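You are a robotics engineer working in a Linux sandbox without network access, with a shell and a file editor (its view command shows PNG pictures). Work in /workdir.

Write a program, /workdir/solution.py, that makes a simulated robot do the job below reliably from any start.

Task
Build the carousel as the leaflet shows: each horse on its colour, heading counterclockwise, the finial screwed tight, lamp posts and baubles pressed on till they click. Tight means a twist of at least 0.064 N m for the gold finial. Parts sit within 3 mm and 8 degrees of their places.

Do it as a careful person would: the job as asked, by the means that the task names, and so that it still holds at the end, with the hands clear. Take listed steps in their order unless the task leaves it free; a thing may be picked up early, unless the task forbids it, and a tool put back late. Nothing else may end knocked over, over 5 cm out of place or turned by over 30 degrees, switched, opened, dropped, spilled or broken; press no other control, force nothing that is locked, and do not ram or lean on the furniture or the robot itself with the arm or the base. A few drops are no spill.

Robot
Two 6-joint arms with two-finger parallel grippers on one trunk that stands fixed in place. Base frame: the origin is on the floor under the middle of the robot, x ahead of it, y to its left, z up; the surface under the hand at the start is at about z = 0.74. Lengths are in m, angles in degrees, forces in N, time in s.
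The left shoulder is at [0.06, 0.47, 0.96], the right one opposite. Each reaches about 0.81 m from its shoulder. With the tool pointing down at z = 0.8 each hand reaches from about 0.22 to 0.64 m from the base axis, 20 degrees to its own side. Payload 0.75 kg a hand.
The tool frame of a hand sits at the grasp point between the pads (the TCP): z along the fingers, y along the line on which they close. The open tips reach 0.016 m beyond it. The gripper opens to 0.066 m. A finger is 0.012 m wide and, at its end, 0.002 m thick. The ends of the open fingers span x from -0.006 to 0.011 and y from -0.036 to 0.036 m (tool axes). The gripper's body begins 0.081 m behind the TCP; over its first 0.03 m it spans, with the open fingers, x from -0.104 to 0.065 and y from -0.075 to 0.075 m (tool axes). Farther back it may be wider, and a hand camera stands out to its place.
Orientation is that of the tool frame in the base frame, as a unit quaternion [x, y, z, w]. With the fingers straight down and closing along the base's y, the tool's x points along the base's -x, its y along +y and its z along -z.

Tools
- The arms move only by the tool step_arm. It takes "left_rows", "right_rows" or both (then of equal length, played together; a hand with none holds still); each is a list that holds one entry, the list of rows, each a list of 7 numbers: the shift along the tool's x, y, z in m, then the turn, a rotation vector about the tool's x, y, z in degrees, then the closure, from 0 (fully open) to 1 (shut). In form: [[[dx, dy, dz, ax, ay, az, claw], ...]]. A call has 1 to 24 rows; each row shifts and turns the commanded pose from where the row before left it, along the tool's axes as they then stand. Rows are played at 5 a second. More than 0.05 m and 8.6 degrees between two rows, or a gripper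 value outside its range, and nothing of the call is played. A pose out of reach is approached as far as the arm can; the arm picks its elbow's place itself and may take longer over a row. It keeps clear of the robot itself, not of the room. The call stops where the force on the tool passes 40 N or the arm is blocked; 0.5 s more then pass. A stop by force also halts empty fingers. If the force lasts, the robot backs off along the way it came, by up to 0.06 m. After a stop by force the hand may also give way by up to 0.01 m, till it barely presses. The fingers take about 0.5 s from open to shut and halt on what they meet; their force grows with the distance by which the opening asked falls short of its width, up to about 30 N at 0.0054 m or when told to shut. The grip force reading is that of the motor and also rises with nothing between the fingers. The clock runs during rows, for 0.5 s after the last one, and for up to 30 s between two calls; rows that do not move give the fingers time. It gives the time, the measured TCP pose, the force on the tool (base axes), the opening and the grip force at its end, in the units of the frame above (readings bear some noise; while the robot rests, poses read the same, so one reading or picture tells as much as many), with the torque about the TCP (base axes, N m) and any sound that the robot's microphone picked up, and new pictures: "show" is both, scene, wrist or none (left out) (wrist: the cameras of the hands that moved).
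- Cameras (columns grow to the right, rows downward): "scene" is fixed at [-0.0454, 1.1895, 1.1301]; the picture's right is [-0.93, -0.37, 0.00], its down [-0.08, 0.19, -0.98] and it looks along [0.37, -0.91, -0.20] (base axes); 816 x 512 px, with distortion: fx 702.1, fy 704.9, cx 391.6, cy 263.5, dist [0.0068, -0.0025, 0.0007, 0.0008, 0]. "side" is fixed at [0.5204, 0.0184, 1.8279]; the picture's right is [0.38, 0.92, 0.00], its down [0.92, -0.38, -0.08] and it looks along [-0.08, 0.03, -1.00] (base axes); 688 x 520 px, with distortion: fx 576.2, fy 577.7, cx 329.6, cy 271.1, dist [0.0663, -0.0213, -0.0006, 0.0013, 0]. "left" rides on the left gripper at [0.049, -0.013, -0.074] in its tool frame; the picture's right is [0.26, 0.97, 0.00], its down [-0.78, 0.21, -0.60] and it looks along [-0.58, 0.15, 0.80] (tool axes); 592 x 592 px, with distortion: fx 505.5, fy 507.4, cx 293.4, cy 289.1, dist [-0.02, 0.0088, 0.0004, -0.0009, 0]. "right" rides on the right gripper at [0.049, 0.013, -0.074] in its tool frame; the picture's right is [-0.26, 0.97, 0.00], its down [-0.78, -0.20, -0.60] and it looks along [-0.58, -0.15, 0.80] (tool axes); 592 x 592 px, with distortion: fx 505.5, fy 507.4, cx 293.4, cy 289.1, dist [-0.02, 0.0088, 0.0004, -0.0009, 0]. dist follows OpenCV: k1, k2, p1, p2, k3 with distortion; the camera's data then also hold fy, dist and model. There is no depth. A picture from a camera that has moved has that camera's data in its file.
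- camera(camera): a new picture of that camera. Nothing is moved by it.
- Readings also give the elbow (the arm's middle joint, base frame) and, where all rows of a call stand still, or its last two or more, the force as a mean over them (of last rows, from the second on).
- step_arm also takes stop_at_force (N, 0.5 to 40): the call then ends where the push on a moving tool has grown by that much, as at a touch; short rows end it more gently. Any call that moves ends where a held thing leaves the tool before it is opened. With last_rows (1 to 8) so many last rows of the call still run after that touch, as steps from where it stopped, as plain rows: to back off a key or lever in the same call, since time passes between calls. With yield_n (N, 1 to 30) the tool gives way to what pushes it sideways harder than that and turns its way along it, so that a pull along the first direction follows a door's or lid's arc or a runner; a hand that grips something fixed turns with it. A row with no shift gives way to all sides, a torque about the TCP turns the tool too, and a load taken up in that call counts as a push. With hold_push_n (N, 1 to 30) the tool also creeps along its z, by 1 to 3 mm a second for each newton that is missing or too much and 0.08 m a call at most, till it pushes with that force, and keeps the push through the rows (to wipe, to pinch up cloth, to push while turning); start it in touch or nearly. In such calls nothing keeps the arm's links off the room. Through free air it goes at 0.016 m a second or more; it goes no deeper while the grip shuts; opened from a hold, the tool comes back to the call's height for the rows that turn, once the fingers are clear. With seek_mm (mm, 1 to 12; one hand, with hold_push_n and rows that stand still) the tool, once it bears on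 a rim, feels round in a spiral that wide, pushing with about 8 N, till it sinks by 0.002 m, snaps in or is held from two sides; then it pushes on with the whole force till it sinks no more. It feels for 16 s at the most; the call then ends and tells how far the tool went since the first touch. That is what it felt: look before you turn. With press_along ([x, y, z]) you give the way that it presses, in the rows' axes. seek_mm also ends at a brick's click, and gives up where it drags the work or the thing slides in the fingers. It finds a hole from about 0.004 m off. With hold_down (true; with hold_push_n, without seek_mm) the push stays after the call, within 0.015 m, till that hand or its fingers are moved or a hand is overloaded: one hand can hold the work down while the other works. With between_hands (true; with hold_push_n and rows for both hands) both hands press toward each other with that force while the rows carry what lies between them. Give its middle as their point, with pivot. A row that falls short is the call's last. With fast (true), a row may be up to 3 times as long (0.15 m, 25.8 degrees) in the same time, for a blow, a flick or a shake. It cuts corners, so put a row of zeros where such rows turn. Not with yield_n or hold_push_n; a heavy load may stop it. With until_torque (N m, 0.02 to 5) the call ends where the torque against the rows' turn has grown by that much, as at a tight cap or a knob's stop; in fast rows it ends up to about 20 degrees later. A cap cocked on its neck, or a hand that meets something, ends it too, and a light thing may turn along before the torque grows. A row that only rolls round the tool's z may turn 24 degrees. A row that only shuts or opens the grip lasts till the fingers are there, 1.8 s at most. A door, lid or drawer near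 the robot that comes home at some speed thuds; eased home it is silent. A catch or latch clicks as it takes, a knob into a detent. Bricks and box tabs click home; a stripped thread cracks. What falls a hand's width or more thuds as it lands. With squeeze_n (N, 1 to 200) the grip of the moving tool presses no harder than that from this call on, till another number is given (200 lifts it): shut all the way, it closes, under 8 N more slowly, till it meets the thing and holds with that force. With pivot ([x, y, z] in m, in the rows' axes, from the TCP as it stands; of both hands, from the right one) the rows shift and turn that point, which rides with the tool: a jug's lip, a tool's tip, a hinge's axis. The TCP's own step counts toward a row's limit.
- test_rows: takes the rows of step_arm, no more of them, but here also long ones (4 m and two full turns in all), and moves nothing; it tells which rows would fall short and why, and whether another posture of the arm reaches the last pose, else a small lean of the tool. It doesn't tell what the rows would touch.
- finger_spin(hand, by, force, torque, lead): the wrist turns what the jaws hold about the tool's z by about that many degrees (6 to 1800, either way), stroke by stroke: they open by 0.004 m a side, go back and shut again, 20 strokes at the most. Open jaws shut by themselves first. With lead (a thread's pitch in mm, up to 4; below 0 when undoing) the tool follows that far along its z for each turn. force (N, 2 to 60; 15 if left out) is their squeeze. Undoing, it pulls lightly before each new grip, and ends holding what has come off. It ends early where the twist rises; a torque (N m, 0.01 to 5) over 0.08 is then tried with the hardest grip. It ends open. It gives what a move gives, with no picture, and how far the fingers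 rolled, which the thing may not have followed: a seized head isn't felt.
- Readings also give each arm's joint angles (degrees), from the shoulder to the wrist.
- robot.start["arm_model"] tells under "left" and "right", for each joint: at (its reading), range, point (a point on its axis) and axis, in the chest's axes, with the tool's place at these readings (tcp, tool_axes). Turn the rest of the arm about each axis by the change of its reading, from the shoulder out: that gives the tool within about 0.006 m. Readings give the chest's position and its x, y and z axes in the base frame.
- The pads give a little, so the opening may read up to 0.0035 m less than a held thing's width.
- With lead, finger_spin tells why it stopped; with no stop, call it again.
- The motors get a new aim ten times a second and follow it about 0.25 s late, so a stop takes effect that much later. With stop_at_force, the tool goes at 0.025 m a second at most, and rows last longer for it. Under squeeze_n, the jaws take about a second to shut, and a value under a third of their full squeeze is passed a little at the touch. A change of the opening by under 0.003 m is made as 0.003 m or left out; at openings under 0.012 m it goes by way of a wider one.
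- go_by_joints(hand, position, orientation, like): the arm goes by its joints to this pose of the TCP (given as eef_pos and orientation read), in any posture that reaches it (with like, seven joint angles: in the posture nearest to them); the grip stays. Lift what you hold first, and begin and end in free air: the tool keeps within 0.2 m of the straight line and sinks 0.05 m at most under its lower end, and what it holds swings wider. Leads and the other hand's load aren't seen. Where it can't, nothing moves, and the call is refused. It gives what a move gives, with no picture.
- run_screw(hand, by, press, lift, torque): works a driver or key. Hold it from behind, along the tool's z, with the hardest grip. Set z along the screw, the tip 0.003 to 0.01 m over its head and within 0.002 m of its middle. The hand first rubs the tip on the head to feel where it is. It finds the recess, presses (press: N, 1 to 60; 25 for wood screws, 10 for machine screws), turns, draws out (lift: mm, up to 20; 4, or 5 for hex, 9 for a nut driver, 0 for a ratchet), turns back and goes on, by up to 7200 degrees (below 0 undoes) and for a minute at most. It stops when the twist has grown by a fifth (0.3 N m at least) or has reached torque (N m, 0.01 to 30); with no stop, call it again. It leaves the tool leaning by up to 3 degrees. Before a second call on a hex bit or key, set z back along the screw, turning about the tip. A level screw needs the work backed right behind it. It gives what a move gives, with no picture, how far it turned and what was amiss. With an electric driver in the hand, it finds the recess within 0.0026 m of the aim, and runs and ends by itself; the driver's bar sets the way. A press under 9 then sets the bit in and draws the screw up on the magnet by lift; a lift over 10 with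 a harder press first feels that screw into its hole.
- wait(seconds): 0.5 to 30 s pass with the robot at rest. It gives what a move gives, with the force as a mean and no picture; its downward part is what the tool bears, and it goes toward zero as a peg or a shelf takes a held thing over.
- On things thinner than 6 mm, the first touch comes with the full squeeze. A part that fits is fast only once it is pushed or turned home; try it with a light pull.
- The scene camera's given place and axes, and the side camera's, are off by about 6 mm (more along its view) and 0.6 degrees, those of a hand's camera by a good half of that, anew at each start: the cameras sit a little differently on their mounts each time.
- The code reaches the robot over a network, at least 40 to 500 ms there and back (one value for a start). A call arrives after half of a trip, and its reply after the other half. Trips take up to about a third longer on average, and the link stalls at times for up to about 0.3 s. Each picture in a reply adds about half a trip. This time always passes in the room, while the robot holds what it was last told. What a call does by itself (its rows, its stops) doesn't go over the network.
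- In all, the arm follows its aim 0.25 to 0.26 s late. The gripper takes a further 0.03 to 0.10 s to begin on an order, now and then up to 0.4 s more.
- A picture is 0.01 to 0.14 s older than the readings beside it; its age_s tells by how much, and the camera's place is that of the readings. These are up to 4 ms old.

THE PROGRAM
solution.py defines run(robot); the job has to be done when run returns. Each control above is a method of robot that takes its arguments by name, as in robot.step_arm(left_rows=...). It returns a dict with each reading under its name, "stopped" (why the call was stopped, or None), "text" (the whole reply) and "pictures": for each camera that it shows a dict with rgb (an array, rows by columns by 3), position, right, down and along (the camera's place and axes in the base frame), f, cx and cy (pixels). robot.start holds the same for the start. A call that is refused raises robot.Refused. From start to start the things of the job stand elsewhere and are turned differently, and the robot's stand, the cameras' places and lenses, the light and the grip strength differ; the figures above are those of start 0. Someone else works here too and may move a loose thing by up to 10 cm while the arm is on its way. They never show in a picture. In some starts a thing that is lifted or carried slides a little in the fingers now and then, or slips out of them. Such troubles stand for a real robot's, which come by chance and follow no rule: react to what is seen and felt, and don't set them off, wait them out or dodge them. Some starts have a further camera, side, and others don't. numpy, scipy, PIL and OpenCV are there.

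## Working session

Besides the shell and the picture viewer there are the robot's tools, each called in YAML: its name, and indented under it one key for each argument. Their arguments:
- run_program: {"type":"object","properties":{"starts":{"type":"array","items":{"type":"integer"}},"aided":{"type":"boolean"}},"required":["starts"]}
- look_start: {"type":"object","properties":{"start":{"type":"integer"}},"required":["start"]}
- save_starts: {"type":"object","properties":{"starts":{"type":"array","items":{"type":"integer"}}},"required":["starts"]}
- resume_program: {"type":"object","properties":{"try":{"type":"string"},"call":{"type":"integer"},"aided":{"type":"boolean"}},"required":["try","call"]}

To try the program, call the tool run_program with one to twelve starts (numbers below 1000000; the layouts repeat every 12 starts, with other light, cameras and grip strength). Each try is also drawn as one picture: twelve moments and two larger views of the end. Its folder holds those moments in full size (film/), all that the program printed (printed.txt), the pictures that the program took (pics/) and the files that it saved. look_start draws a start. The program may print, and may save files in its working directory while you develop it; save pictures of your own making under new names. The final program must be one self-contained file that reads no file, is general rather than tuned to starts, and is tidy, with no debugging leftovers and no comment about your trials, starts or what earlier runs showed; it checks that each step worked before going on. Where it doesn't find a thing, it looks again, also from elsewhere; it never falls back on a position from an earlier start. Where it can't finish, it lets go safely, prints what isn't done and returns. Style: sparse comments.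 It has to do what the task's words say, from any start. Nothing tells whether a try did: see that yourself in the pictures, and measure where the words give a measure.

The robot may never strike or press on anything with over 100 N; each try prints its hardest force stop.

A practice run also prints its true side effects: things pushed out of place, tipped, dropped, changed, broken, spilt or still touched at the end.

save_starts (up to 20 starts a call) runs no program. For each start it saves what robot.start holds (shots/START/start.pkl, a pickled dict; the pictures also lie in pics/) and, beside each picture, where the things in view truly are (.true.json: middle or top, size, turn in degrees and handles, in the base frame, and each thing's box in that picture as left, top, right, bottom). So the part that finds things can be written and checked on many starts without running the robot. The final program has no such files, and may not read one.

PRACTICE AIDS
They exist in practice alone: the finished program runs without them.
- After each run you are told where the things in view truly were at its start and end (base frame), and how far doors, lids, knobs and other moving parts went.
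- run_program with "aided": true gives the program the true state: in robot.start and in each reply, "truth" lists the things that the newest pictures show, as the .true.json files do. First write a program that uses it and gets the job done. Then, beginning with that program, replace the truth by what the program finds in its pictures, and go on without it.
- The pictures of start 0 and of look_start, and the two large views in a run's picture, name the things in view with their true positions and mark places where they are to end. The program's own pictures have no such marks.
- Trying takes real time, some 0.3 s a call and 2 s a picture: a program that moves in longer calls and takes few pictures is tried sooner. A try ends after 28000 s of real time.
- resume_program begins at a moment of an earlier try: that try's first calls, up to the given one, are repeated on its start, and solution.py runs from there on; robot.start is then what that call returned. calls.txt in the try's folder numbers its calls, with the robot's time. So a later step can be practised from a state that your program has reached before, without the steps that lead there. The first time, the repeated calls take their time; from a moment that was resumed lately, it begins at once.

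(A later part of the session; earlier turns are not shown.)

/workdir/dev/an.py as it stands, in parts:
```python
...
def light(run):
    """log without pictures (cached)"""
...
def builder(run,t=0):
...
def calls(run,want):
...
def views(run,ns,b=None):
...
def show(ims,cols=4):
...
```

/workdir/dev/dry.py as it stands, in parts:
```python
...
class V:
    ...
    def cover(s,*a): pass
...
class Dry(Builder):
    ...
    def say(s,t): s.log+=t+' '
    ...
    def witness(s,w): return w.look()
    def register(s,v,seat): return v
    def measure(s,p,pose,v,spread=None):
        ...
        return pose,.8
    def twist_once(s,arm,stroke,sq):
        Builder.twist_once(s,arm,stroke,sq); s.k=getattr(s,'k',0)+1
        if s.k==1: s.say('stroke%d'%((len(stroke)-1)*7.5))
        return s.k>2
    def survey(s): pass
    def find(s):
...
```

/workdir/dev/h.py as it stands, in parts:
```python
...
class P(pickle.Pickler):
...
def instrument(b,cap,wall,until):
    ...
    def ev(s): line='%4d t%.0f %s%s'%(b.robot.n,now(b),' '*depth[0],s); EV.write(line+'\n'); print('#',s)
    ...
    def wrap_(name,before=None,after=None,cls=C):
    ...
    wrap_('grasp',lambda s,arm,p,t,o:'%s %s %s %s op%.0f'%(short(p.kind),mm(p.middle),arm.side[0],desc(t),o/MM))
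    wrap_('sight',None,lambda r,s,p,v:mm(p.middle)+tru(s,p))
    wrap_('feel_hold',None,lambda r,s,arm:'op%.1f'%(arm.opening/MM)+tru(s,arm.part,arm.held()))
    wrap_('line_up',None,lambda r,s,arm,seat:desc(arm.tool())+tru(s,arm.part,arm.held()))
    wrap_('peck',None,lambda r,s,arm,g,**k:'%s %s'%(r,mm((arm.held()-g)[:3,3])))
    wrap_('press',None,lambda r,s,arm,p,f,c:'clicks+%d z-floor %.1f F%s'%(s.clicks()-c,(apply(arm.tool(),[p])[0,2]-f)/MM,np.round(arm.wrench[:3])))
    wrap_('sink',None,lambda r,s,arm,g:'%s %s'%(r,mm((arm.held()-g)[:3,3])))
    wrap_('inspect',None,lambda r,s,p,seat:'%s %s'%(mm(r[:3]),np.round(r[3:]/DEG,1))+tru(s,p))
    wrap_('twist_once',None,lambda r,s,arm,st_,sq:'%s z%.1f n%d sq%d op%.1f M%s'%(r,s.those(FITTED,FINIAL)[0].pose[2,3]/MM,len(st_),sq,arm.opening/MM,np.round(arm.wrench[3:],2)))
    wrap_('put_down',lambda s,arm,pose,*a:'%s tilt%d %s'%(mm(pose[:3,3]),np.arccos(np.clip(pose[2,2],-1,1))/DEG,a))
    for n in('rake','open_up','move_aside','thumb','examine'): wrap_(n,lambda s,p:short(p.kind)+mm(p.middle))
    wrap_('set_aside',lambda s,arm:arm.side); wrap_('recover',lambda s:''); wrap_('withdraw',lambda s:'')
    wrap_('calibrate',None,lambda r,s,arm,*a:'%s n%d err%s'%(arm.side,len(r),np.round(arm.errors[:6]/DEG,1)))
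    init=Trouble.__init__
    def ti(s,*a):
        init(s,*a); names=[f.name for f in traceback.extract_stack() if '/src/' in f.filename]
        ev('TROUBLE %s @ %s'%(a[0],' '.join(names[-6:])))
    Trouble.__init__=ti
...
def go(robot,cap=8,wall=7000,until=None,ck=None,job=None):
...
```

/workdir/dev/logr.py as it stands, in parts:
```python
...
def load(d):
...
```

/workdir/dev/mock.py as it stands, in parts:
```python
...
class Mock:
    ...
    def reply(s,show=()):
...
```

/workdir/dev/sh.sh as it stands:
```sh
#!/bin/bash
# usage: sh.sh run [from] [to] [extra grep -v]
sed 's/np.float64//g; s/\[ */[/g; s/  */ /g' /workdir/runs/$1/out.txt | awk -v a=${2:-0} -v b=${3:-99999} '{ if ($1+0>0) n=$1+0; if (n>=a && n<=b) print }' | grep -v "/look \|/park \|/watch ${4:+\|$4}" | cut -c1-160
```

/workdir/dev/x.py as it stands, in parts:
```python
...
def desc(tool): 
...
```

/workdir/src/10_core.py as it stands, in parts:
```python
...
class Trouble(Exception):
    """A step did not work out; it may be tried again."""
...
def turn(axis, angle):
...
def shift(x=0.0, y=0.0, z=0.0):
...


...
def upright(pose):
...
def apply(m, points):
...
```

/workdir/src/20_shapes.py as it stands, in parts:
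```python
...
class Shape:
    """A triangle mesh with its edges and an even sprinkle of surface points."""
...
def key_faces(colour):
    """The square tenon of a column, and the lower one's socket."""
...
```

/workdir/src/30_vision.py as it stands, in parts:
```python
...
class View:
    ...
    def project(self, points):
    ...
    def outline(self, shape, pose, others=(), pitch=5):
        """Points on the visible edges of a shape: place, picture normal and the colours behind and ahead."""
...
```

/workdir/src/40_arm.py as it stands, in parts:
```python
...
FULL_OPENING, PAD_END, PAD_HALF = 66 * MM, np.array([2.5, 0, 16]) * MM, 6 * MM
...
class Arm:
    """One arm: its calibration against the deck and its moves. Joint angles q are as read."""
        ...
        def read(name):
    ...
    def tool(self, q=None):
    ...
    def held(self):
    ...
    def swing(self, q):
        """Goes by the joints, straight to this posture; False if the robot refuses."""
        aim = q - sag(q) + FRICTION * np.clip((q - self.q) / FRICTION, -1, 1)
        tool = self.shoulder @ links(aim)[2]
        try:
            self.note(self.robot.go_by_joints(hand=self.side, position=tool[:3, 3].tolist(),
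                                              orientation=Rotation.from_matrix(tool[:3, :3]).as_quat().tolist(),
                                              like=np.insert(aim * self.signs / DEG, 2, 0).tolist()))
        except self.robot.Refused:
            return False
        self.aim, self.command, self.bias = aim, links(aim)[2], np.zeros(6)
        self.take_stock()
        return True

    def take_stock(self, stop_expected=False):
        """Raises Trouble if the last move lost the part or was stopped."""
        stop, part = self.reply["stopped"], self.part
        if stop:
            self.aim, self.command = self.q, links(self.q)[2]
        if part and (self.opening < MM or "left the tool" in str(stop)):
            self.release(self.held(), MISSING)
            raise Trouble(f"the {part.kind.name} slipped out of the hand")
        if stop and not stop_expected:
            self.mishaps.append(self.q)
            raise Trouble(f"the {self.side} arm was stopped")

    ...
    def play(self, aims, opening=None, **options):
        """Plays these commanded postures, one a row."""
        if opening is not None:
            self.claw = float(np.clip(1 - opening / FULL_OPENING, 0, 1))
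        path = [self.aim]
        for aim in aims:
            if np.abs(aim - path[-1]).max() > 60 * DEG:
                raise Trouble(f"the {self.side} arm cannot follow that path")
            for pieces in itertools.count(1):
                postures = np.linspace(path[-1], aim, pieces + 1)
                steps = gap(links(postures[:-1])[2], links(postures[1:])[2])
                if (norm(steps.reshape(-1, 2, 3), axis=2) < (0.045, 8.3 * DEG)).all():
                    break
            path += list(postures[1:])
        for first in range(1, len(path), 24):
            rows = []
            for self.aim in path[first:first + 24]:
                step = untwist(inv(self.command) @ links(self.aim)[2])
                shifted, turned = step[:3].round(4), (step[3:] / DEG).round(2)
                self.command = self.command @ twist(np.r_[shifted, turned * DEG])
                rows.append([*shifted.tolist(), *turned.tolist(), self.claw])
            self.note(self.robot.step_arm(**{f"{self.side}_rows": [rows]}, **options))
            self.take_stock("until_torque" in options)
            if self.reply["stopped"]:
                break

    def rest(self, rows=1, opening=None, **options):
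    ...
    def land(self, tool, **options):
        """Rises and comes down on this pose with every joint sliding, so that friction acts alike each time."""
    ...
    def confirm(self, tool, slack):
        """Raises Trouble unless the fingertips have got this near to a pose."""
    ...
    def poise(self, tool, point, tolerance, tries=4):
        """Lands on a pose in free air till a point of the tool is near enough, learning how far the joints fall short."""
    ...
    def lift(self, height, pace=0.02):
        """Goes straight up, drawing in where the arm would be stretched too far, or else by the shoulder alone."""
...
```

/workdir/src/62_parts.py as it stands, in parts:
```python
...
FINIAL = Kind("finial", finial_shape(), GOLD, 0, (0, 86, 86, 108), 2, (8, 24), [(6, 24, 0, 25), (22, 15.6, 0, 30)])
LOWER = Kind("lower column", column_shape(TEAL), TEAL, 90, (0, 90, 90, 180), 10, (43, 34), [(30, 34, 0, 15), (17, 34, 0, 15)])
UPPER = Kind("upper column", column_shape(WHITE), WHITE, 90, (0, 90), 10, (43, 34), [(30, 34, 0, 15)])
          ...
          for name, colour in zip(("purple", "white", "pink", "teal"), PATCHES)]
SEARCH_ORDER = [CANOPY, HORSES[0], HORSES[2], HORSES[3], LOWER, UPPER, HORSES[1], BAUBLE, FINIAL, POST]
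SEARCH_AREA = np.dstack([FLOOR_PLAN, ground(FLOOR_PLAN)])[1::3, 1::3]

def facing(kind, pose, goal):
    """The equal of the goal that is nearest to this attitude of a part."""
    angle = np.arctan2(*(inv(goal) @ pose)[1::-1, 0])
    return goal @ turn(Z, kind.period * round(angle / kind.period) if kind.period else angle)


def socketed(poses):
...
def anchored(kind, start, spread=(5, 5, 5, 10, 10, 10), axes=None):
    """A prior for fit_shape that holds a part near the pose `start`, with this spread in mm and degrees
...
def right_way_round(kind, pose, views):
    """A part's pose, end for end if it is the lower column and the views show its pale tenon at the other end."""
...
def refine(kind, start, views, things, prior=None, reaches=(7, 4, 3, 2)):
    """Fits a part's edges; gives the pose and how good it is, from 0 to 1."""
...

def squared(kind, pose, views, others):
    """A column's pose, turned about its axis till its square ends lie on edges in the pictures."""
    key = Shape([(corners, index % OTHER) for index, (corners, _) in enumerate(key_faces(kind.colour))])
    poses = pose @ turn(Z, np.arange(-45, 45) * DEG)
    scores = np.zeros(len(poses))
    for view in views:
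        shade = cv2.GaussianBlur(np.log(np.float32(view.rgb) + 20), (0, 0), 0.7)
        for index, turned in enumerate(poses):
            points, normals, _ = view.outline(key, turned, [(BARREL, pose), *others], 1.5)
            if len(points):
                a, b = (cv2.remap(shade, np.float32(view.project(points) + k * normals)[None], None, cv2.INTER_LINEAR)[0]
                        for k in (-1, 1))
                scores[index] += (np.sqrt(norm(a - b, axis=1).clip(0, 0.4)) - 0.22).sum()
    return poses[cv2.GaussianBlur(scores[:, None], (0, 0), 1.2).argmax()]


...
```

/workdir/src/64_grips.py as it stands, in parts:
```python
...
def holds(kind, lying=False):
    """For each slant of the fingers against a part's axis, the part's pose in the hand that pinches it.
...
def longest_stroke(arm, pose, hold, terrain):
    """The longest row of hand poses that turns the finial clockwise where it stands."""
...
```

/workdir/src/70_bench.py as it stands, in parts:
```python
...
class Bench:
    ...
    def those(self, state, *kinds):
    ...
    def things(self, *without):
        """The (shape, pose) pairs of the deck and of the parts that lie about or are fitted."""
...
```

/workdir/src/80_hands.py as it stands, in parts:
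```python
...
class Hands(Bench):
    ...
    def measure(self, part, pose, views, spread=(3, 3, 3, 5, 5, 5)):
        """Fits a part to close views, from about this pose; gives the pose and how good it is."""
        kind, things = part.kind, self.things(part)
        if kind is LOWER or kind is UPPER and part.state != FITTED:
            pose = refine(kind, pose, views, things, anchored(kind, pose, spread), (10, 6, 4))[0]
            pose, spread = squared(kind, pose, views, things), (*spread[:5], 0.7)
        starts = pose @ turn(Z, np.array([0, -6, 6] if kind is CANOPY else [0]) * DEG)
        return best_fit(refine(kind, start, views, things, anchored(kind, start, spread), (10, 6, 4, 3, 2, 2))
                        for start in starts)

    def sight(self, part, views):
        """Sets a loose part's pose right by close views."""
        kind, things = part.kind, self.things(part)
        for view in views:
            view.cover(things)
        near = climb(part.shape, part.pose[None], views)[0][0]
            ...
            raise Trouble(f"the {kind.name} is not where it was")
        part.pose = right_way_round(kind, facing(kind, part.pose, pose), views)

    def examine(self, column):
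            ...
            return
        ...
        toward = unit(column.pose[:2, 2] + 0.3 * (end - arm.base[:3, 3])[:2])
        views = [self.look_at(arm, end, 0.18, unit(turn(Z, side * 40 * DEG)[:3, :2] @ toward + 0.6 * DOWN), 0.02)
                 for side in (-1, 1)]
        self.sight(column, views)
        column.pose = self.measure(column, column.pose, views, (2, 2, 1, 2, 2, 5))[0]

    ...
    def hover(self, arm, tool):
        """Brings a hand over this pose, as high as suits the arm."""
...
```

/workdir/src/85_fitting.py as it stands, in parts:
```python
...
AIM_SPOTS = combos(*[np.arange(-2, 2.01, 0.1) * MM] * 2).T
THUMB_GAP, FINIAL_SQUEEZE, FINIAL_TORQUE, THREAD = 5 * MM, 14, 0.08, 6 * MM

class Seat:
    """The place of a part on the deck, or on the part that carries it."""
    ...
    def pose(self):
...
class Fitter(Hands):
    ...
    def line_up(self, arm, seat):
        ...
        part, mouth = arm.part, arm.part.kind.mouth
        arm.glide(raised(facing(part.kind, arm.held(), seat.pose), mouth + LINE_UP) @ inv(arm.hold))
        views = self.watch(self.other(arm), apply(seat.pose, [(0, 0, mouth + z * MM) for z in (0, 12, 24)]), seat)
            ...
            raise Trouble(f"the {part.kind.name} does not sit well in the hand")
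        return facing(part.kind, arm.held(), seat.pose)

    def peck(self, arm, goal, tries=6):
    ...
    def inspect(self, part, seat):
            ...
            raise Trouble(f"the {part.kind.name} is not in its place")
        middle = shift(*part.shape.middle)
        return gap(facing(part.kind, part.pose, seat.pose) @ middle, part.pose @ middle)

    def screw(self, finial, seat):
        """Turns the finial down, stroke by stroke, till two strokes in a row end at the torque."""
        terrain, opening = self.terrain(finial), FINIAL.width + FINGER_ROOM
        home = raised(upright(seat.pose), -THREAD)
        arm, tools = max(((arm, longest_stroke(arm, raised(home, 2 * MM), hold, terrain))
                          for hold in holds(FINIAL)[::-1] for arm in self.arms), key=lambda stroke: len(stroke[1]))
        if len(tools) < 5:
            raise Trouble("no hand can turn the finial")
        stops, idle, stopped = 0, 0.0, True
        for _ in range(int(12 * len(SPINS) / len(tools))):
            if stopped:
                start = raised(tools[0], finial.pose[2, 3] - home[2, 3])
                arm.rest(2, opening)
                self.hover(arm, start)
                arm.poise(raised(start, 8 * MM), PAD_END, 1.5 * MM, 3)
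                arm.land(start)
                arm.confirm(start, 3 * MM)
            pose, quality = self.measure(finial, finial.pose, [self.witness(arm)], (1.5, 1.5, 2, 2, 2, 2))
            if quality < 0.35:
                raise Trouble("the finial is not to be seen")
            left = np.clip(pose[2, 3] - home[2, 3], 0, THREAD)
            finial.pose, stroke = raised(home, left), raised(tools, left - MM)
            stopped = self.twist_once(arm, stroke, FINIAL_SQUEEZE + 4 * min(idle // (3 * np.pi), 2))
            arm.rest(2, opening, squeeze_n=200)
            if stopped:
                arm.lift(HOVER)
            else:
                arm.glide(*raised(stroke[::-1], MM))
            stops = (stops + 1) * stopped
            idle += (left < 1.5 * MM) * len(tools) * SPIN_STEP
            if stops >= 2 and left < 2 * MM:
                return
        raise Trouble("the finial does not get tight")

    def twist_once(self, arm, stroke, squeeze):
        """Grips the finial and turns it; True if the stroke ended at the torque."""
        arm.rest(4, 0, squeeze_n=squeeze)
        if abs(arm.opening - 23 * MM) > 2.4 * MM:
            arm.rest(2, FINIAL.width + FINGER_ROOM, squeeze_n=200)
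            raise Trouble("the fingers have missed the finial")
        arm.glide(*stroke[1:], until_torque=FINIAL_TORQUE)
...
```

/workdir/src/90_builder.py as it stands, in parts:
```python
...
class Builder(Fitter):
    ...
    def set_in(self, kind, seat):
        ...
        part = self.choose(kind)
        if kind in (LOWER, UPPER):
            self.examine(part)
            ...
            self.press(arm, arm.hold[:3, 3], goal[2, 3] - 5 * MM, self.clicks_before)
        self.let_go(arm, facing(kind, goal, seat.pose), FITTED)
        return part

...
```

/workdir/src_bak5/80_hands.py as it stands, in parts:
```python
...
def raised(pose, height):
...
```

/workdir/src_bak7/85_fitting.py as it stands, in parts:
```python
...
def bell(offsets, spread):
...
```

```bash
cd /workdir; bash dev/sh.sh 025_start7 20 50 | grep -v "land/\|hover/" | cut -c1-150; grep "look/" runs/025_start7/out.txt | awk '$1>=20 && $1<=50 {printf "%s ",$1}'
```

```text
 22 t1086 line_up/n3 l op32.1 g33 F[2. -1. 2.] part [0.3 -0.8 52. ] tilt [0.3 -0.9]
 23 t1088 move_to_best/n3 r op50.0 g0 F[-11. -7. 0.] tool [-22. -121.6 87.6]
 24 t1089 look/n3 r op50.0 g0 F[-10. -8. 2.] tool [-21.6 -121.4 87.8]
 25 t1092 move_to_best/n3 r op50.0 g0 F[0. -0. -4.] tool [-19.9 -145.8 161.4]
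 26 t1095 move_to_best/n3 r op50.0 g0 F[5. 12. -0.] tool [-190. -41. 148.5]
 27 t1096 move_to_best/n3 r op50.0 g0 F[-5. -12. 2.] tool [-115.1 17.6 99. ]
 28 t1097 look/n3 r op50.0 g0 F[-4. -12. 2.] tool [-114.7 18.5 99.7]
 refine refit_hold/measure upper column q0.46 [-0.5 -0.9 49.3] tilt [1.2 -1.7] change [-0.8 -0.1 -2.7] [0.8 0.9 1.1] [(0.71), (0.71)]
 refine measure/best_fit upper column q0.45 [-0.5 -0.9 49.3] tilt [1.1 -1.6] change [0. 0. 0.] [-0. -0. -0.] [(0.71), (0.71)]
 refine refit_hold/measure upper column q0.42 [-0.3 -0.9 49.4] tilt [0.8 -1.6] change [-4.2 2.6 -3. ] [8.1 10.5 -0.3] [(0.71), (0.71)]
 refine measure/best_fit upper column q0.44 [-0.5 -0.9 49.3] tilt [1.1 -1.6] change [-0.2 0. -0.1] [0. 0.3 -0. ] [(0.71), (0.71)]
 refine refit_hold/measure upper column q0.23 [1.6 -2.4 51.4] tilt [-3.9 4.6] change [-4.9 3. -3.2] [4.6 9.3 -0.7] [(0.71), (0.71)]
 refine measure/best_fit upper column q0.49 [-0.4 -1. 49.3] tilt [1.1 -1.6] change [-2. 1.5 -2.1] [6.2 5. 0.1] [(0.71), (0.71)]
 refine refit_hold/measure upper column q0.15 [15.5 -8.8 54. ] tilt [-25. 13.6] change [1. 2.5 -0.5] [2.5 -1.6 1.8] [(0.71), (0.71)]
 refine measure/best_fit upper column q0.16 [15.1 -3.8 53.7] tilt [-24.6 8.4] change [-0.3 5. -0.3] [5.9 0.5 0. ] [(0.71), (0.71)]
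# line_up -> az -34 lean 14 roll 0 camunder [true-(0.4,0.4,-0.3) tilt2 yaw-48 vs tilt1 yaw58]
 29 t1102 lift/n3 l op32.1 g34 F[1. -1. -5.] part [-1.8 -0.6 60.6] tilt [1.5 -1.7]
 30 t1104 park/n3 r op50.0 g0 F[5. 11. -2.] tool [-230.1 -123.6 75.2]
 31 t1107 park/n3 r op50.0 g0 F[6. 1. 3.] tool [-188.8 -572.2 261. ]
 33 t1109 line_up/n3 l op32.1 g32 F[2. -1. 2.] part [0.7 -0.2 51.7] tilt [0.2 -1.1]
 34 t1111 move_to_best/n3 r op50.0 g0 F[-12. -9. -2.] tool [-29.5 -151.3 142.3]
 35 t1112 look/n3 r op50.0 g0 F[-12. -9. -0.] tool [-29.3 -151.1 142.4]
 36 t1116 move_to_best/n3 r op50.0 g0 F[13. 8. -2.] tool [-48. -174.1 129.8]
 37 t1118 move_to_best/n3 r op50.0 g0 F[5. 11. -2.] tool [-211. -67.3 88. ]
 38 t1119 move_to_best/n3 r op50.0 g0 F[-5. -12. 2.] tool [-118.4 20.8 99.9]
 39 t1120 look/n3 r op50.0 g0 F[-4. -8. 2.] tool [-117.9 21.3 101.1]
 refine refit_hold/measure upper column q0.47 [0.8 -0.1 52.2] tilt [-0. -1.2] change [0. 0.1 0.5] [0.1 -0.2 1.2] [(0.8), (0.74)]
 refine measure/best_fit upper column q0.48 [0.8 -0.3 52.2] tilt [-0.1 -1.1] change [0. -0.2 0. ] [-0.2 -0. 0. ] [(0.8), (0.74)]
 refine refit_hold/measure upper column q0.27 [25.9 -4.3 57.2] tilt [-18.2 1.9] change [-4.5 -2.4 -3.4] [-1.4 6.9 -0.8] [(0.8), (0.74)]
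 refine measure/best_fit upper column q0.34 [16.9 -3.2 54.2] tilt [-10.6 0.9] change [-8.9 1.2 -3. ] [1. 7.9 -0. ] [(0.8), (0.74)]
 refine refit_hold/measure upper column q0.28 [11.9 -2.2 53.6] tilt [-7.7 0.3] change [-8.5 -0.9 -0.8] [-0.5 8.3 0. ] [(0.8), (0.74)]
 refine measure/best_fit upper column q0.44 [0.8 -0.3 52.2] tilt [-0.1 -1. ] change [-11. 1.9 -1.4] [1.3 7.6 -0. ] [(0.8), (0.74)]
 refine refit_hold/measure upper column q0.27 [25.6 -4.5 56. ] tilt [-16.4 1.7] change [-3.4 -2.7 0.1] [-1.7 1.4 -1. ] [(0.8), (0.74)]
 refine measure/best_fit upper column q0.29 [16.9 -3.1 54.1] tilt [-10.4 0.8] change [-8.8 1.4 -1.9] [0.9 6.2 0. ] [(0.8), (0.74)]
# line_up -> az 0 lean 16 roll 1 camunder [true-(0.2,0.2,-0.2) tilt1 yaw-15 vs tilt1 yaw69]
 40 t1125 lift/n3 l op32.1 g33 F[-0. -1. -4.] part [-0.3 0.3 62.5] tilt [0.2 -1.2]
 41 t1127 park/n3 r op50.0 g0 F[4. 11. 1.] tool [-186.3 -15.7 226.2]
 42 t1130 park/n3 r op50.0 g0 F[6. 1. 3.] tool [-188.1 -572.3 261.1]
 44 t1133 line_up/n3 l op32.1 g33 F[2. -1. 2.] part [0.4 -0.7 52.2] tilt [0.3 -0.9]
 45 t1135 move_to_best/n3 r op50.0 g0 F[-6. -8. 1.] tool [-19.4 -97.5 132.3]
 46 t1136 look/n3 r op50.0 g0 F[-6. -7. 0.] tool [-19.1 -96. 132.7]
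 47 t1138 move_to_best/n3 r op50.0 g0 F[0. 2. 3.] tool [-208.2 -50.7 3.5]
 48 t1140 move_to_best/n3 r op50.0 g0 F[-4. -12. 1.] tool [-119.3 21.2 99.7]
 49 t1141 look/n3 r op50.0 g0 F[-6. -13. 1.] tool [-119.1 21.5 100.1]
 refine refit_hold/measure upper column q0.53 [1.2 -1.3 52.6] tilt [0.1 -1.3] change [0.7 -0.6 0.4] [0.5 -0.3 1.9] [(0.7), (0.72)]
 refine measure/best_fit upper column q0.51 [1.1 -1.3 52.6] tilt [0.1 -1.3] change [-0.1 -0. -0. ] [-0. 0.1 0. ] [(0.7), (0.72)]
 refine refit_hold/measure upper column q0.52 [1.1 -1.3 52.6] tilt [0.1 -1.3] change [0.2 0.8 0.3] [-0.8 -0.8 2.1] [(0.7), (0.72)]
 refine measure/best_fit upper column q0.51 [1.1 -1.3 52.6] tilt [0.1 -1.4] change [-0. -0. 0.] [0. 0. 0.1] [(0.7), (0.72)]
 refine refit_hold/measure upper column q0.52 [1.1 -1.3 52.6] tilt [0.1 -1.3] change [0.3 0.6 -0.7] [0.1 -0.4 2. ] [(0.7), (0.72)]
 refine measure/best_fit upper column q0.51 [1.1 -1.3 52.6] tilt [0.2 -1.3] change [-0. -0. -0.] [-0. 0.1 0. ] [(0.7), (0.72)]
 refine refit_hold/measure upper column q0.52 [1.1 -1.3 52.6] tilt [0.1 -1.3] change [0.2 0.7 -0.5] [0.9 -0.1 1.9] [(0.7), (0.72)]
 refine measure/best_fit upper column q0.51 [1.1 -1.3 52.6] tilt [0.1 -1.4] change [-0. 0. 0.] [0. 0. 0.] [(0.7), (0.72)]
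# line_up -> az -69 lean 15 roll 0 camunder [true-(0.8,0.5,0.5) tilt1 yaw-82 vs tilt1 yaw6]
24 28 35 39 46 49 
```

```bash
cd /workdir/dev; cat > t52.py <<'E'
from an import *
C=calls('025_start7',[24,28,35,39,46,49]); ims=[]
b=builder('025_start7',1051)
b,V=views('025_start7',[24,28,35,39,46,49],b)
for v in V:
    c=v.project(np.array([0,0,.056])); r=75
    A=np.array([[-400/2/r,0,200+400/2/r*c[0]],[0,-400/2/r,200+400/2/r*c[1]]])
    ims.append(cv2.warpAffine(v.rgb,A,(400,400),flags=cv2.INTER_CUBIC)[...,::-1].copy()); print(np.round(v.pose[:3,3]/MM))
show(ims,3)
E
python3 t52.py
```

```text
[ -34. -205.  119.]
[-196.   29.  137.]
[ -42. -225.  193.]
[-200.   31.  138.]
[ -36. -163.  191.]
[-201.   31.  138.]
```

View /workdir/v/m.png

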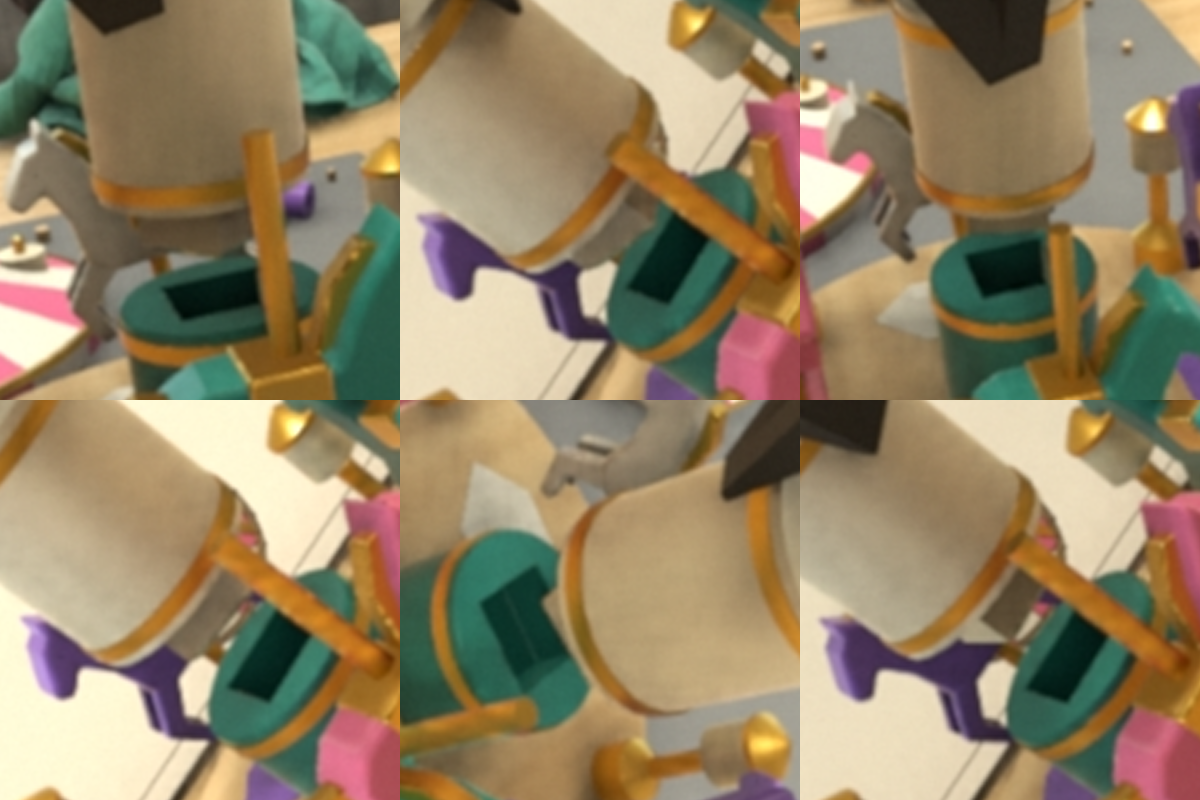

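```bash
cd /workdir/dev; cat > t53.py <<'E'
from known import *
for s in range(12):
    K=pickle.load(open(f'known{s}.pkl','rb'))
    print(s,' '.join('%s(%d,%d,t%d%s)'%(n.split()[0][:2]+n.split()[1][:2],*apply(p,[KINDS[n].shape.middle])[0,:2]/MM,np.arccos(np.clip(p[2,2],-1,1))/DEG,'S' if socketed(p) else '') for n,p in K['parts'] if 'column' in n or 'canopy' in n or 'finial' in n or 'horse' in n))
E
python3 t53.py; grep -h -A8 "examine" ../runs/024_start{0,2}/ev.txt | grep "examine\|sight" | cut -c1-150 | head
```

```text
0 gofi(-121,90,t85) loco(-51,-431,t0) piho(-151,-122,t0) puho(4,-140,t0S) stca(-134,213,t6) teho(-138,-51,t0) upco(4,-295,t0S) whho(-211,-238,t0)
1 gofi(-27,312,t85) loco(-63,-352,t0) piho(-206,-135,t0) puho(4,-140,t0S) stca(-98,192,t0) teho(-174,-8,t0) upco(-170,-313,t89) whho(-198,-54,t0)
2 gofi(-135,140,t85) loco(-156,-284,t90) piho(-178,-254,t0) puho(-170,-41,t0) stca(-14,180,t0) teho(-207,-147,t0) upco(4,-295,t0S) whho(-143,-92,t0)
3 gofi(10,321,t86) loco(-77,-354,t0) piho(-60,-225,t0S) puho(-163,-27,t0) stca(-57,181,t0) teho(-153,-78,t0) upco(-195,-213,t0) whho(4,-225,t0S)
4 gofi(-49,308,t85) loco(-196,-374,t0) piho(-123,-272,t0) puho(4,-140,t0S) stca(-14,180,t0) teho(-60,-140,t0S) upco(-183,-63,t0) whho(5,-225,t0S)
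5 gofi(-14,344,t108) loco(-111,-407,t0) piho(-59,-225,t0S) puho(-122,-76,t0) stca(-102,226,t0) teho(-171,0,t0) upco(-183,-184,t89) whho(5,-225,t0S)
6 gofi(-15,358,t86) loco(-73,-403,t0) piho(-165,-252,t0) puho(-122,-146,t0) stca(-128,218,t7) teho(-176,-22,t0) upco(4,-295,t0S) whho(-177,-84,t0)
7 gofi(27,373,t108) loco(-55,-378,t0) piho(-116,-128,t0) puho(-122,-270,t0) stca(-78,207,t0) teho(-115,-62,t0) upco(4,-294,t0S) whho(-118,-231,t0)
8 gofi(-14,295,t0) loco(-123,-328,t0) piho(-188,-226,t0) puho(-236,-127,t0) stca(-14,179,t0) teho(-182,-60,t0) upco(4,-294,t0S) whho(5,-225,t0S)
9 gofi(-114,87,t109) loco(-94,-380,t90) piho(-140,-18,t0) puho(-181,-163,t0) stca(-118,202,t8) teho(-60,-140,t0S) upco(4,-294,t0S) whho(5,-225,t0S)
10 gofi(-62,301,t86) loco(-189,-326,t0) piho(-59,-225,t0S) puho(4,-140,t0S) stca(-15,179,t0) teho(-169,-254,t0) upco(-194,-44,t0) whho(-116,-38,t0)
11 gofi(22,358,t0) loco(-53,-378,t0) piho(-59,-225,t0S) puho(-161,-269,t0) stca(-14,179,t0) teho(-123,-115,t0) upco(-187,2,t90) whho(5,-225,t0S)
 747 t1388  examine lower(-57.8,-433.3,-36.3)
 754 t1400   TROUBLE the lower column is not where it was @ build persist step set_in examine sight
 563 t904  examine lower(-155.5,-284.6,-33.8)
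 570 t915   sight -> (-155.6,-284.8,-33.3) [true-(0.5,0.8,0.3) tilt90 yaw96 vs tilt90 yaw-84]
 574 t924   sight -> (-155.6,-284.3,-32.9) [true-(0.5,0.3,-0.1) tilt90 yaw96 vs tilt88 yaw-84]
 609 t965   TROUBLE the lower column is not where it was @ persist step set_in fetch grasp sight
 616 t973  examine lower(-127.7,-48.0,-33.5)
 621 t981   sight -> (-127.9,-48.2,-32.8) [true-(-9.1,4.2,-0.2) tilt90 yaw-116 vs tilt90 yaw-115]
 625 t990   sight -> (-127.6,-48.1,-33.5) [true-(-9.4,4.2,0.5) tilt90 yaw-116 vs tilt89 yaw-115]
 645 t1017   sight -> (-184.1,-22.7,-35.8) [true-(-0.9,0.7,10.8) tilt180 yaw180 vs tilt0 yaw90]
```

```bash
cd /workdir/dev; cat > t54.py <<'E'
from an import *
def curve(kind,pose,views,others):
    key = Shape([(corners, index % OTHER) for index, (corners, _) in enumerate(key_faces(kind.colour))])
    poses = pose @ turn(Z, np.arange(-45, 45) * DEG); out=[]
    for view in views:
        scores = np.zeros(len(poses))
        shade = cv2.GaussianBlur(np.log(np.float32(view.rgb) + 20), (0, 0), 0.7)
        for index, turned in enumerate(poses):
            points, normals, _ = view.outline(key, turned, [(BARREL, pose), *others], 1.5)
            if len(points):
                a, b = (cv2.remap(shade, np.float32(view.project(points) + k * normals)[None], None, cv2.INTER_LINEAR)[0] for k in (-1, 1))
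                scores[index] += (np.sqrt(norm(a - b, axis=1).clip(0, 0.4)) - 0.22).sum()
        out.append(cv2.GaussianBlur(scores[:, None], (0, 0), 1.2)[:,0])
    return out
b=builder('025_start7',1051); L=light('025_start7')
print([n for n in range(10) if L[n][2] and L[n][2]['pictures']])
ims=[]
for ns,p in (((4,8),None),((24,28),(-.5,-.9,49.3,1.1,-1.6)),((35,39),(.8,-.3,52.2,0,-1.1)),((46,49),(1.1,-1.3,52.6,.1,-1.3))):
    if p is None: ns=[n for n in range(1,9) if L[n][2] and L[n][2]['pictures']]
    b,V=views('025_start7',list(ns),b); t=[t for t in V[-1].truth if 'upper' in t['name']][0]; U=[x for x in b.parts if x.kind is UPPER][0]
    if p is None: pose=shift(*t['c'][:2],-.05)@turn(Z,t['yaw']*DEG); [v.cover([]) for v in V]
    else:
        for v in V: v.cover([])
        b.register(V,Seat(shift(z=.04),b.those(FITTED,LOWER)[0]))
        pose=shift(*np.array(p[:3])*MM)@turn(Y,p[3]*DEG)@turn(X,-p[4]*DEG)@turn(Z,t['yaw']*DEG)
    pose=refine(UPPER,pose,V,b.things(U),anchored(UPPER,pose,(3,3,3,3,3,.1)),(10,6,4))[0]
    im=np.full((250,360,3),255,np.uint8); cs=curve(UPPER,pose,V,b.things(U))
    for c,col in zip(cs+[sum(cs)],((255,0,0),(0,150,0),(0,0,255))): cv2.polylines(im,[np.int32(np.c_[np.arange(90)*4,230-c*6])],False,col)
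    cv2.line(im,(180,0),(180,250),(0,0,0)); cv2.line(im,(0,230),(360,230),(0,0,0)); ims.append(im); print(ns,sum(cs).argmax()-45,np.round(sum(cs).max(),1))
show(ims,4)
E
python3 t54.py
```

```text
[0, 5, 8]
[5, 8] 3 9.6
(24, 28) 1 38.2
(35, 39) -5 34.6
(46, 49) -3 43.3
```

View /workdir/v/m.png

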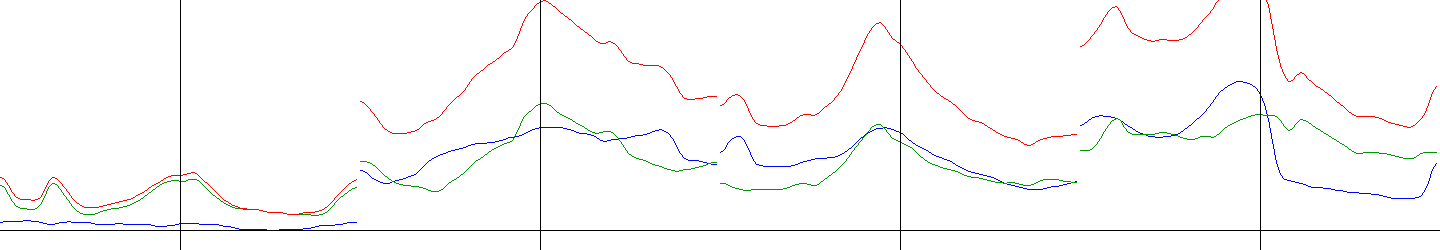

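```bash
cd /workdir; cat > dev/sub.py <<'E'
def sub(f,a,b,n=1):
    p=f'/workdir/src/{f}'; s=open(p).read()
    assert s.count(a)>=1,(f,a)
    if n==1: assert s.count(a)==1,(f,a,s.count(a))
    open(p,'w').write(s.replace(a,b))
def cut(f,a,b,new):
    p=f'/workdir/src/{f}'; s=open(p).read()
    i=s.index(a); j=s.index(b,i) if b else len(s)
    open(p,'w').write(s[:i]+new+s[j:])
E
cd dev; python3 - <<'E'
from sub import *
sub('62_parts.py','''def facing(kind, pose, goal):
    """The equal of the goal that is nearest to this attitude of a part."""
    angle = np.arctan2(*(inv(goal) @ pose)[1::-1, 0])
    return goal @ turn(Z, kind.period * round(angle / kind.period) if kind.period else angle)
''','''def facing(period, pose, goal):
    """The goal, turned about its axis by whole periods (0: by any angle) to be nearest to this attitude."""
    angle = np.arctan2(*(inv(goal) @ pose)[1::-1, 0])
    return goal @ turn(Z, period * round(angle / period) if period else angle)
''')
sub('62_parts.py','''SEARCH_ORDER =''','''COLUMNS = LOWER, UPPER
SEARCH_ORDER =''')
sub('62_parts.py','''def squared(kind, pose, views, others):
    """A column's pose, turned about its axis till its square ends lie on edges in the pictures."""''','''def squared(kind, pose, views, others, trust):
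    """A column's pose, turned about its axis till its square ends lie on edges in the pictures.

    `trust` favours the turn that it has."""''')
sub('62_parts.py','''    poses = pose @ turn(Z, np.arange(-45, 45) * DEG)
''','''    turns = np.arange(-45, 45)[:, None] * DEG
    poses = pose @ turn(Z, turns[:, 0])
''')
sub('62_parts.py','''    return poses[cv2.GaussianBlur(scores[:, None], (0, 0), 1.2).argmax()]''','''    return poses[np.argmax(cv2.GaussianBlur(scores[:, None], (0, 0), 1.2)[:, 0] * (1 + trust * bell(turns, 6 * DEG)))]''')
cut('80_hands.py','''        if kind is LOWER or kind is UPPER and part.state != FITTED:''','''        starts = pose @''','''        spread = (*spread[:5], 0.7) if kind in COLUMNS else spread
''')
sub('80_hands.py','''    def sight(self, part, views):''','''    def square_up(self, column, pose, views, trust=0.15):
        """A column's pose with the turn of its square ends measured anew."""
        turned = squared(column.kind, pose, views, self.things(column), trust)
        return self.measure(column, turned, views, (1, 1, 1, 2, 2, 2))[0]

    def sight(self, part, views):''')
sub('80_hands.py','''right_way_round(kind, facing(kind, part.pose, pose), views)''','''right_way_round(kind, facing(kind.period * (kind not in COLUMNS), part.pose, pose), views)''')
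sub('80_hands.py','''        column.pose = self.measure(column, column.pose, views, (2, 2, 1, 2, 2, 5))[0]''','''        column.pose = self.square_up(column, column.pose, views, 0)''')
sub('80_hands.py','@ toward + 0.6 * DOWN), 0.02)','@ toward + 0.5 * DOWN), 0.02)')
sub('85_fitting.py','''        arm.glide(raised(facing(part.kind, arm.held(), seat.pose), mouth''','''        arm.glide(raised(facing(part.kind.period, arm.held(), seat.pose), mouth''')
sub('85_fitting.py','''        return facing(part.kind, arm.held(), seat.pose)
''','''        if part.kind in COLUMNS:
            arm.hold = inv(arm.tool()) @ self.square_up(part, arm.held(), views)
        return facing(part.kind.period, arm.held(), seat.pose)
''')
sub('85_fitting.py','''        middle = shift(*part.shape.middle)
        return gap(facing(part.kind, part.pose, seat.pose)''','''        if part.kind is LOWER:
            part.pose = self.square_up(part, part.pose, views)
        middle = shift(*part.shape.middle)
        return gap(facing(part.kind.period, part.pose, seat.pose)''')
sub('90_builder.py','facing(kind, goal, seat.pose)','facing(kind.period, goal, seat.pose)')
sub('90_builder.py','if kind in (LOWER, UPPER):','if kind in COLUMNS:')
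cut('85_fitting.py','''    def screw(self, finial, seat):''',None,'''    def screw(self, finial, seat):
        """Turns the finial down till it withstands the torque."""
        terrain, home = self.terrain(finial), raised(upright(seat.pose), -THREAD)
        arm, tools = max(((arm, longest_stroke(arm, raised(home, 2 * MM), hold, terrain))
                          for hold in holds(FINIAL)[::-1] for arm in self.arms), key=lambda stroke: len(stroke[1]))
        if len(tools) < 5:
            raise Trouble("no hand can turn the finial")
        start = raised(tools[0], finial.pose[2, 3] - home[2, 3])
        arm.rest(2, FINIAL_OPENING)
        self.hover(arm, start)
        arm.poise(raised(start, 8 * MM), PAD_END, 1.5 * MM, 3)
        arm.land(start)
        arm.confirm(start, 3 * MM)
        try:
            self.wind(arm, finial, home, tools)
        finally:
            arm.rest(2, FINIAL_OPENING, squeeze_n=200)
            arm.lift(HOVER)

    def wind(self, arm, finial, home, tools):
        """Turns stroke by stroke, first with open fingers, till the torque twice in a row is well over that of free turning.

        The fingers squeeze so lightly that they slide on the finial before its thread is harmed."""
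        bits = np.array_split(np.arange(1, len(tools)), round(len(tools) / 6))
        free, firm, late = [[] for _ in bits], 0, 0.0
        for count in range(int(11 * len(SPINS) / len(tools))):
            pose, quality = self.measure(finial, finial.pose, [self.witness(arm)], (1.5, 1.5, 2, 2, 2, 2))
            if quality < 0.35:
                raise Trouble("the finial is not to be seen")
            left = np.clip(pose[2, 3] - home[2, 3], 0, THREAD)
            finial.pose, stroke, low = raised(home, left), raised(tools, left - MM), left < 1.5 * MM
            late += low * len(tools) / len(SPINS)
            if count:
                arm.rest(4, 0, squeeze_n=FINIAL_SQUEEZE + 4 * np.clip(late // 1.2 - 1, 0, 2))
                if abs(arm.opening - 23 * MM) > 2.4 * MM:
                    raise Trouble("the fingers have missed the finial")
            for bit, torques in zip(bits, free):
                arm.glide(*stroke[bit])
                if count and low:
                    firm = (firm + 1) * (arm.wrench[5] > np.median(torques) + FINIAL_TORQUE)
                else:
                    torques.append(arm.wrench[5])
                if firm == 2:
                    return
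            arm.rest(2, FINIAL_OPENING, squeeze_n=200)
            arm.glide(*raised(stroke[::-1], MM))
        raise Trouble("the finial does not get tight")
''')
sub('85_fitting.py','''THUMB_GAP, FINIAL_SQUEEZE, FINIAL_TORQUE, THREAD = 5 * MM, 14, 0.08, 6 * MM''','''THUMB_GAP, THREAD = 5 * MM, 6 * MM
FINIAL_OPENING, FINIAL_SQUEEZE, FINIAL_TORQUE = FINIAL.width + FINGER_ROOM, 14, 0.08''')
sub('40_arm.py','''    def take_stock(self, stop_expected=False):''','''    def take_stock(self):''')
sub('40_arm.py','''        if stop and not stop_expected:''','''        if stop:''')
sub('40_arm.py','''            self.take_stock("until_torque" in options)
            if self.reply["stopped"]:
                break
''','''            self.take_stock()
''')
s=open('h.py').read()
import re
i=s.index("    wrap_('twist_once'"); j=s.index("    wrap_('put_down'")
s=s[:i]+'''    wrap_('wind',lambda s,arm,f,h,t:'%s n%d %s'%(arm.side,len(t),desc(t[0])),lambda r,s,arm,f,h,t:'z%.1f'%(f.pose[2,3]/MM))
    glide=Arm.glide; tq=[]
    def g2(arm,*a,**k):
        who=sys._getframe(1); glide(arm,*a,**k)
        if who.f_code.co_name=='wind':
            if arm.opening<.03 or not who.f_locals['count']: tq.append('%.2f'%arm.wrench[5])
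            if len(a)==len(who.f_locals['tools']) or who.f_locals['firm']: ev('stroke left%.1f M %s'%(who.f_locals['left']/MM,' '.join(tq))); tq.clear()
    Arm.glide=g2
'''+s[j:]
open('h.py','w').write(s)
s=open('dry.py').read()
i=s.index("    def twist_once"); j=s.index("    def survey")
s=s[:i]+"    def wind(s,arm,f,h,t): s.say('stroke%d'%((len(t)-1)*7.5))\n    def square_up(s,c,pose,*a): return pose\n"+s[j:]
open('dry.py','w').write(s)
E
grep -n "facing(" ../src/*.py | cut -c1-140; timeout 500 python3 dry.py 5 | cut -c1-600
```

```text
../src/62_parts.py:32:def facing(period, pose, goal):
../src/80_hands.py:46:        part.pose = right_way_round(kind, facing(kind.period * (kind not in COLUMNS), part.pose, pose), views)
../src/85_fitting.py:75:        arm.glide(raised(facing(part.kind.period, arm.held(), seat.pose), mouth + LINE_UP) @ inv(arm.hold))
../src/85_fitting.py:81:        return facing(part.kind.period, arm.held(), seat.pose)
../src/85_fitting.py:169:        return gap(facing(part.kind.period, part.pose, seat.pose) @ middle, part.pose @ middle)
../src/90_builder.py:122:        self.let_go(arm, facing(kind.period, goal, seat.pose), FITTED)
5 done 16 cpu 139 sim 1089 calls 618 lapo:r35 _ RAKE(137,-84) piho:r47 ->(137,-122) ->(137,-160) v RAKE(105,13) piho:r53 ->(99,50) ->(99,88) v lapo:r42 =46 lapo:r36 =53 lapo:r43 =46 lapo:r35 _ lapo:r43 =46 puho:l33 v puho:r40 =40 whho:r39 =39 teho:r25 =24 piho:l24 =25 loco:r40 =40 upco:r42 =46 ca:l39 =40 fi:l46 =62 stroke82 ba:l10 =74 ba:l20 =62 ba:l40 =40 ba:l40 =51 
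```

```bash
cd /workdir; free -m; rm -rf runs/024_start*/pics runs/024_start{1,11,4,5,8}/log.pkl
cat > solution.py <<'E'
import sys
sys.path.insert(0,'/workdir/dev')
from h import *
def run(robot): go(robot,cap=7,wall=7800)
E
```

```text
               total        used        free      shared  buff/cache   available
Mem:            3984         321        3455          13         437        3663
Swap:              0           0           0
```

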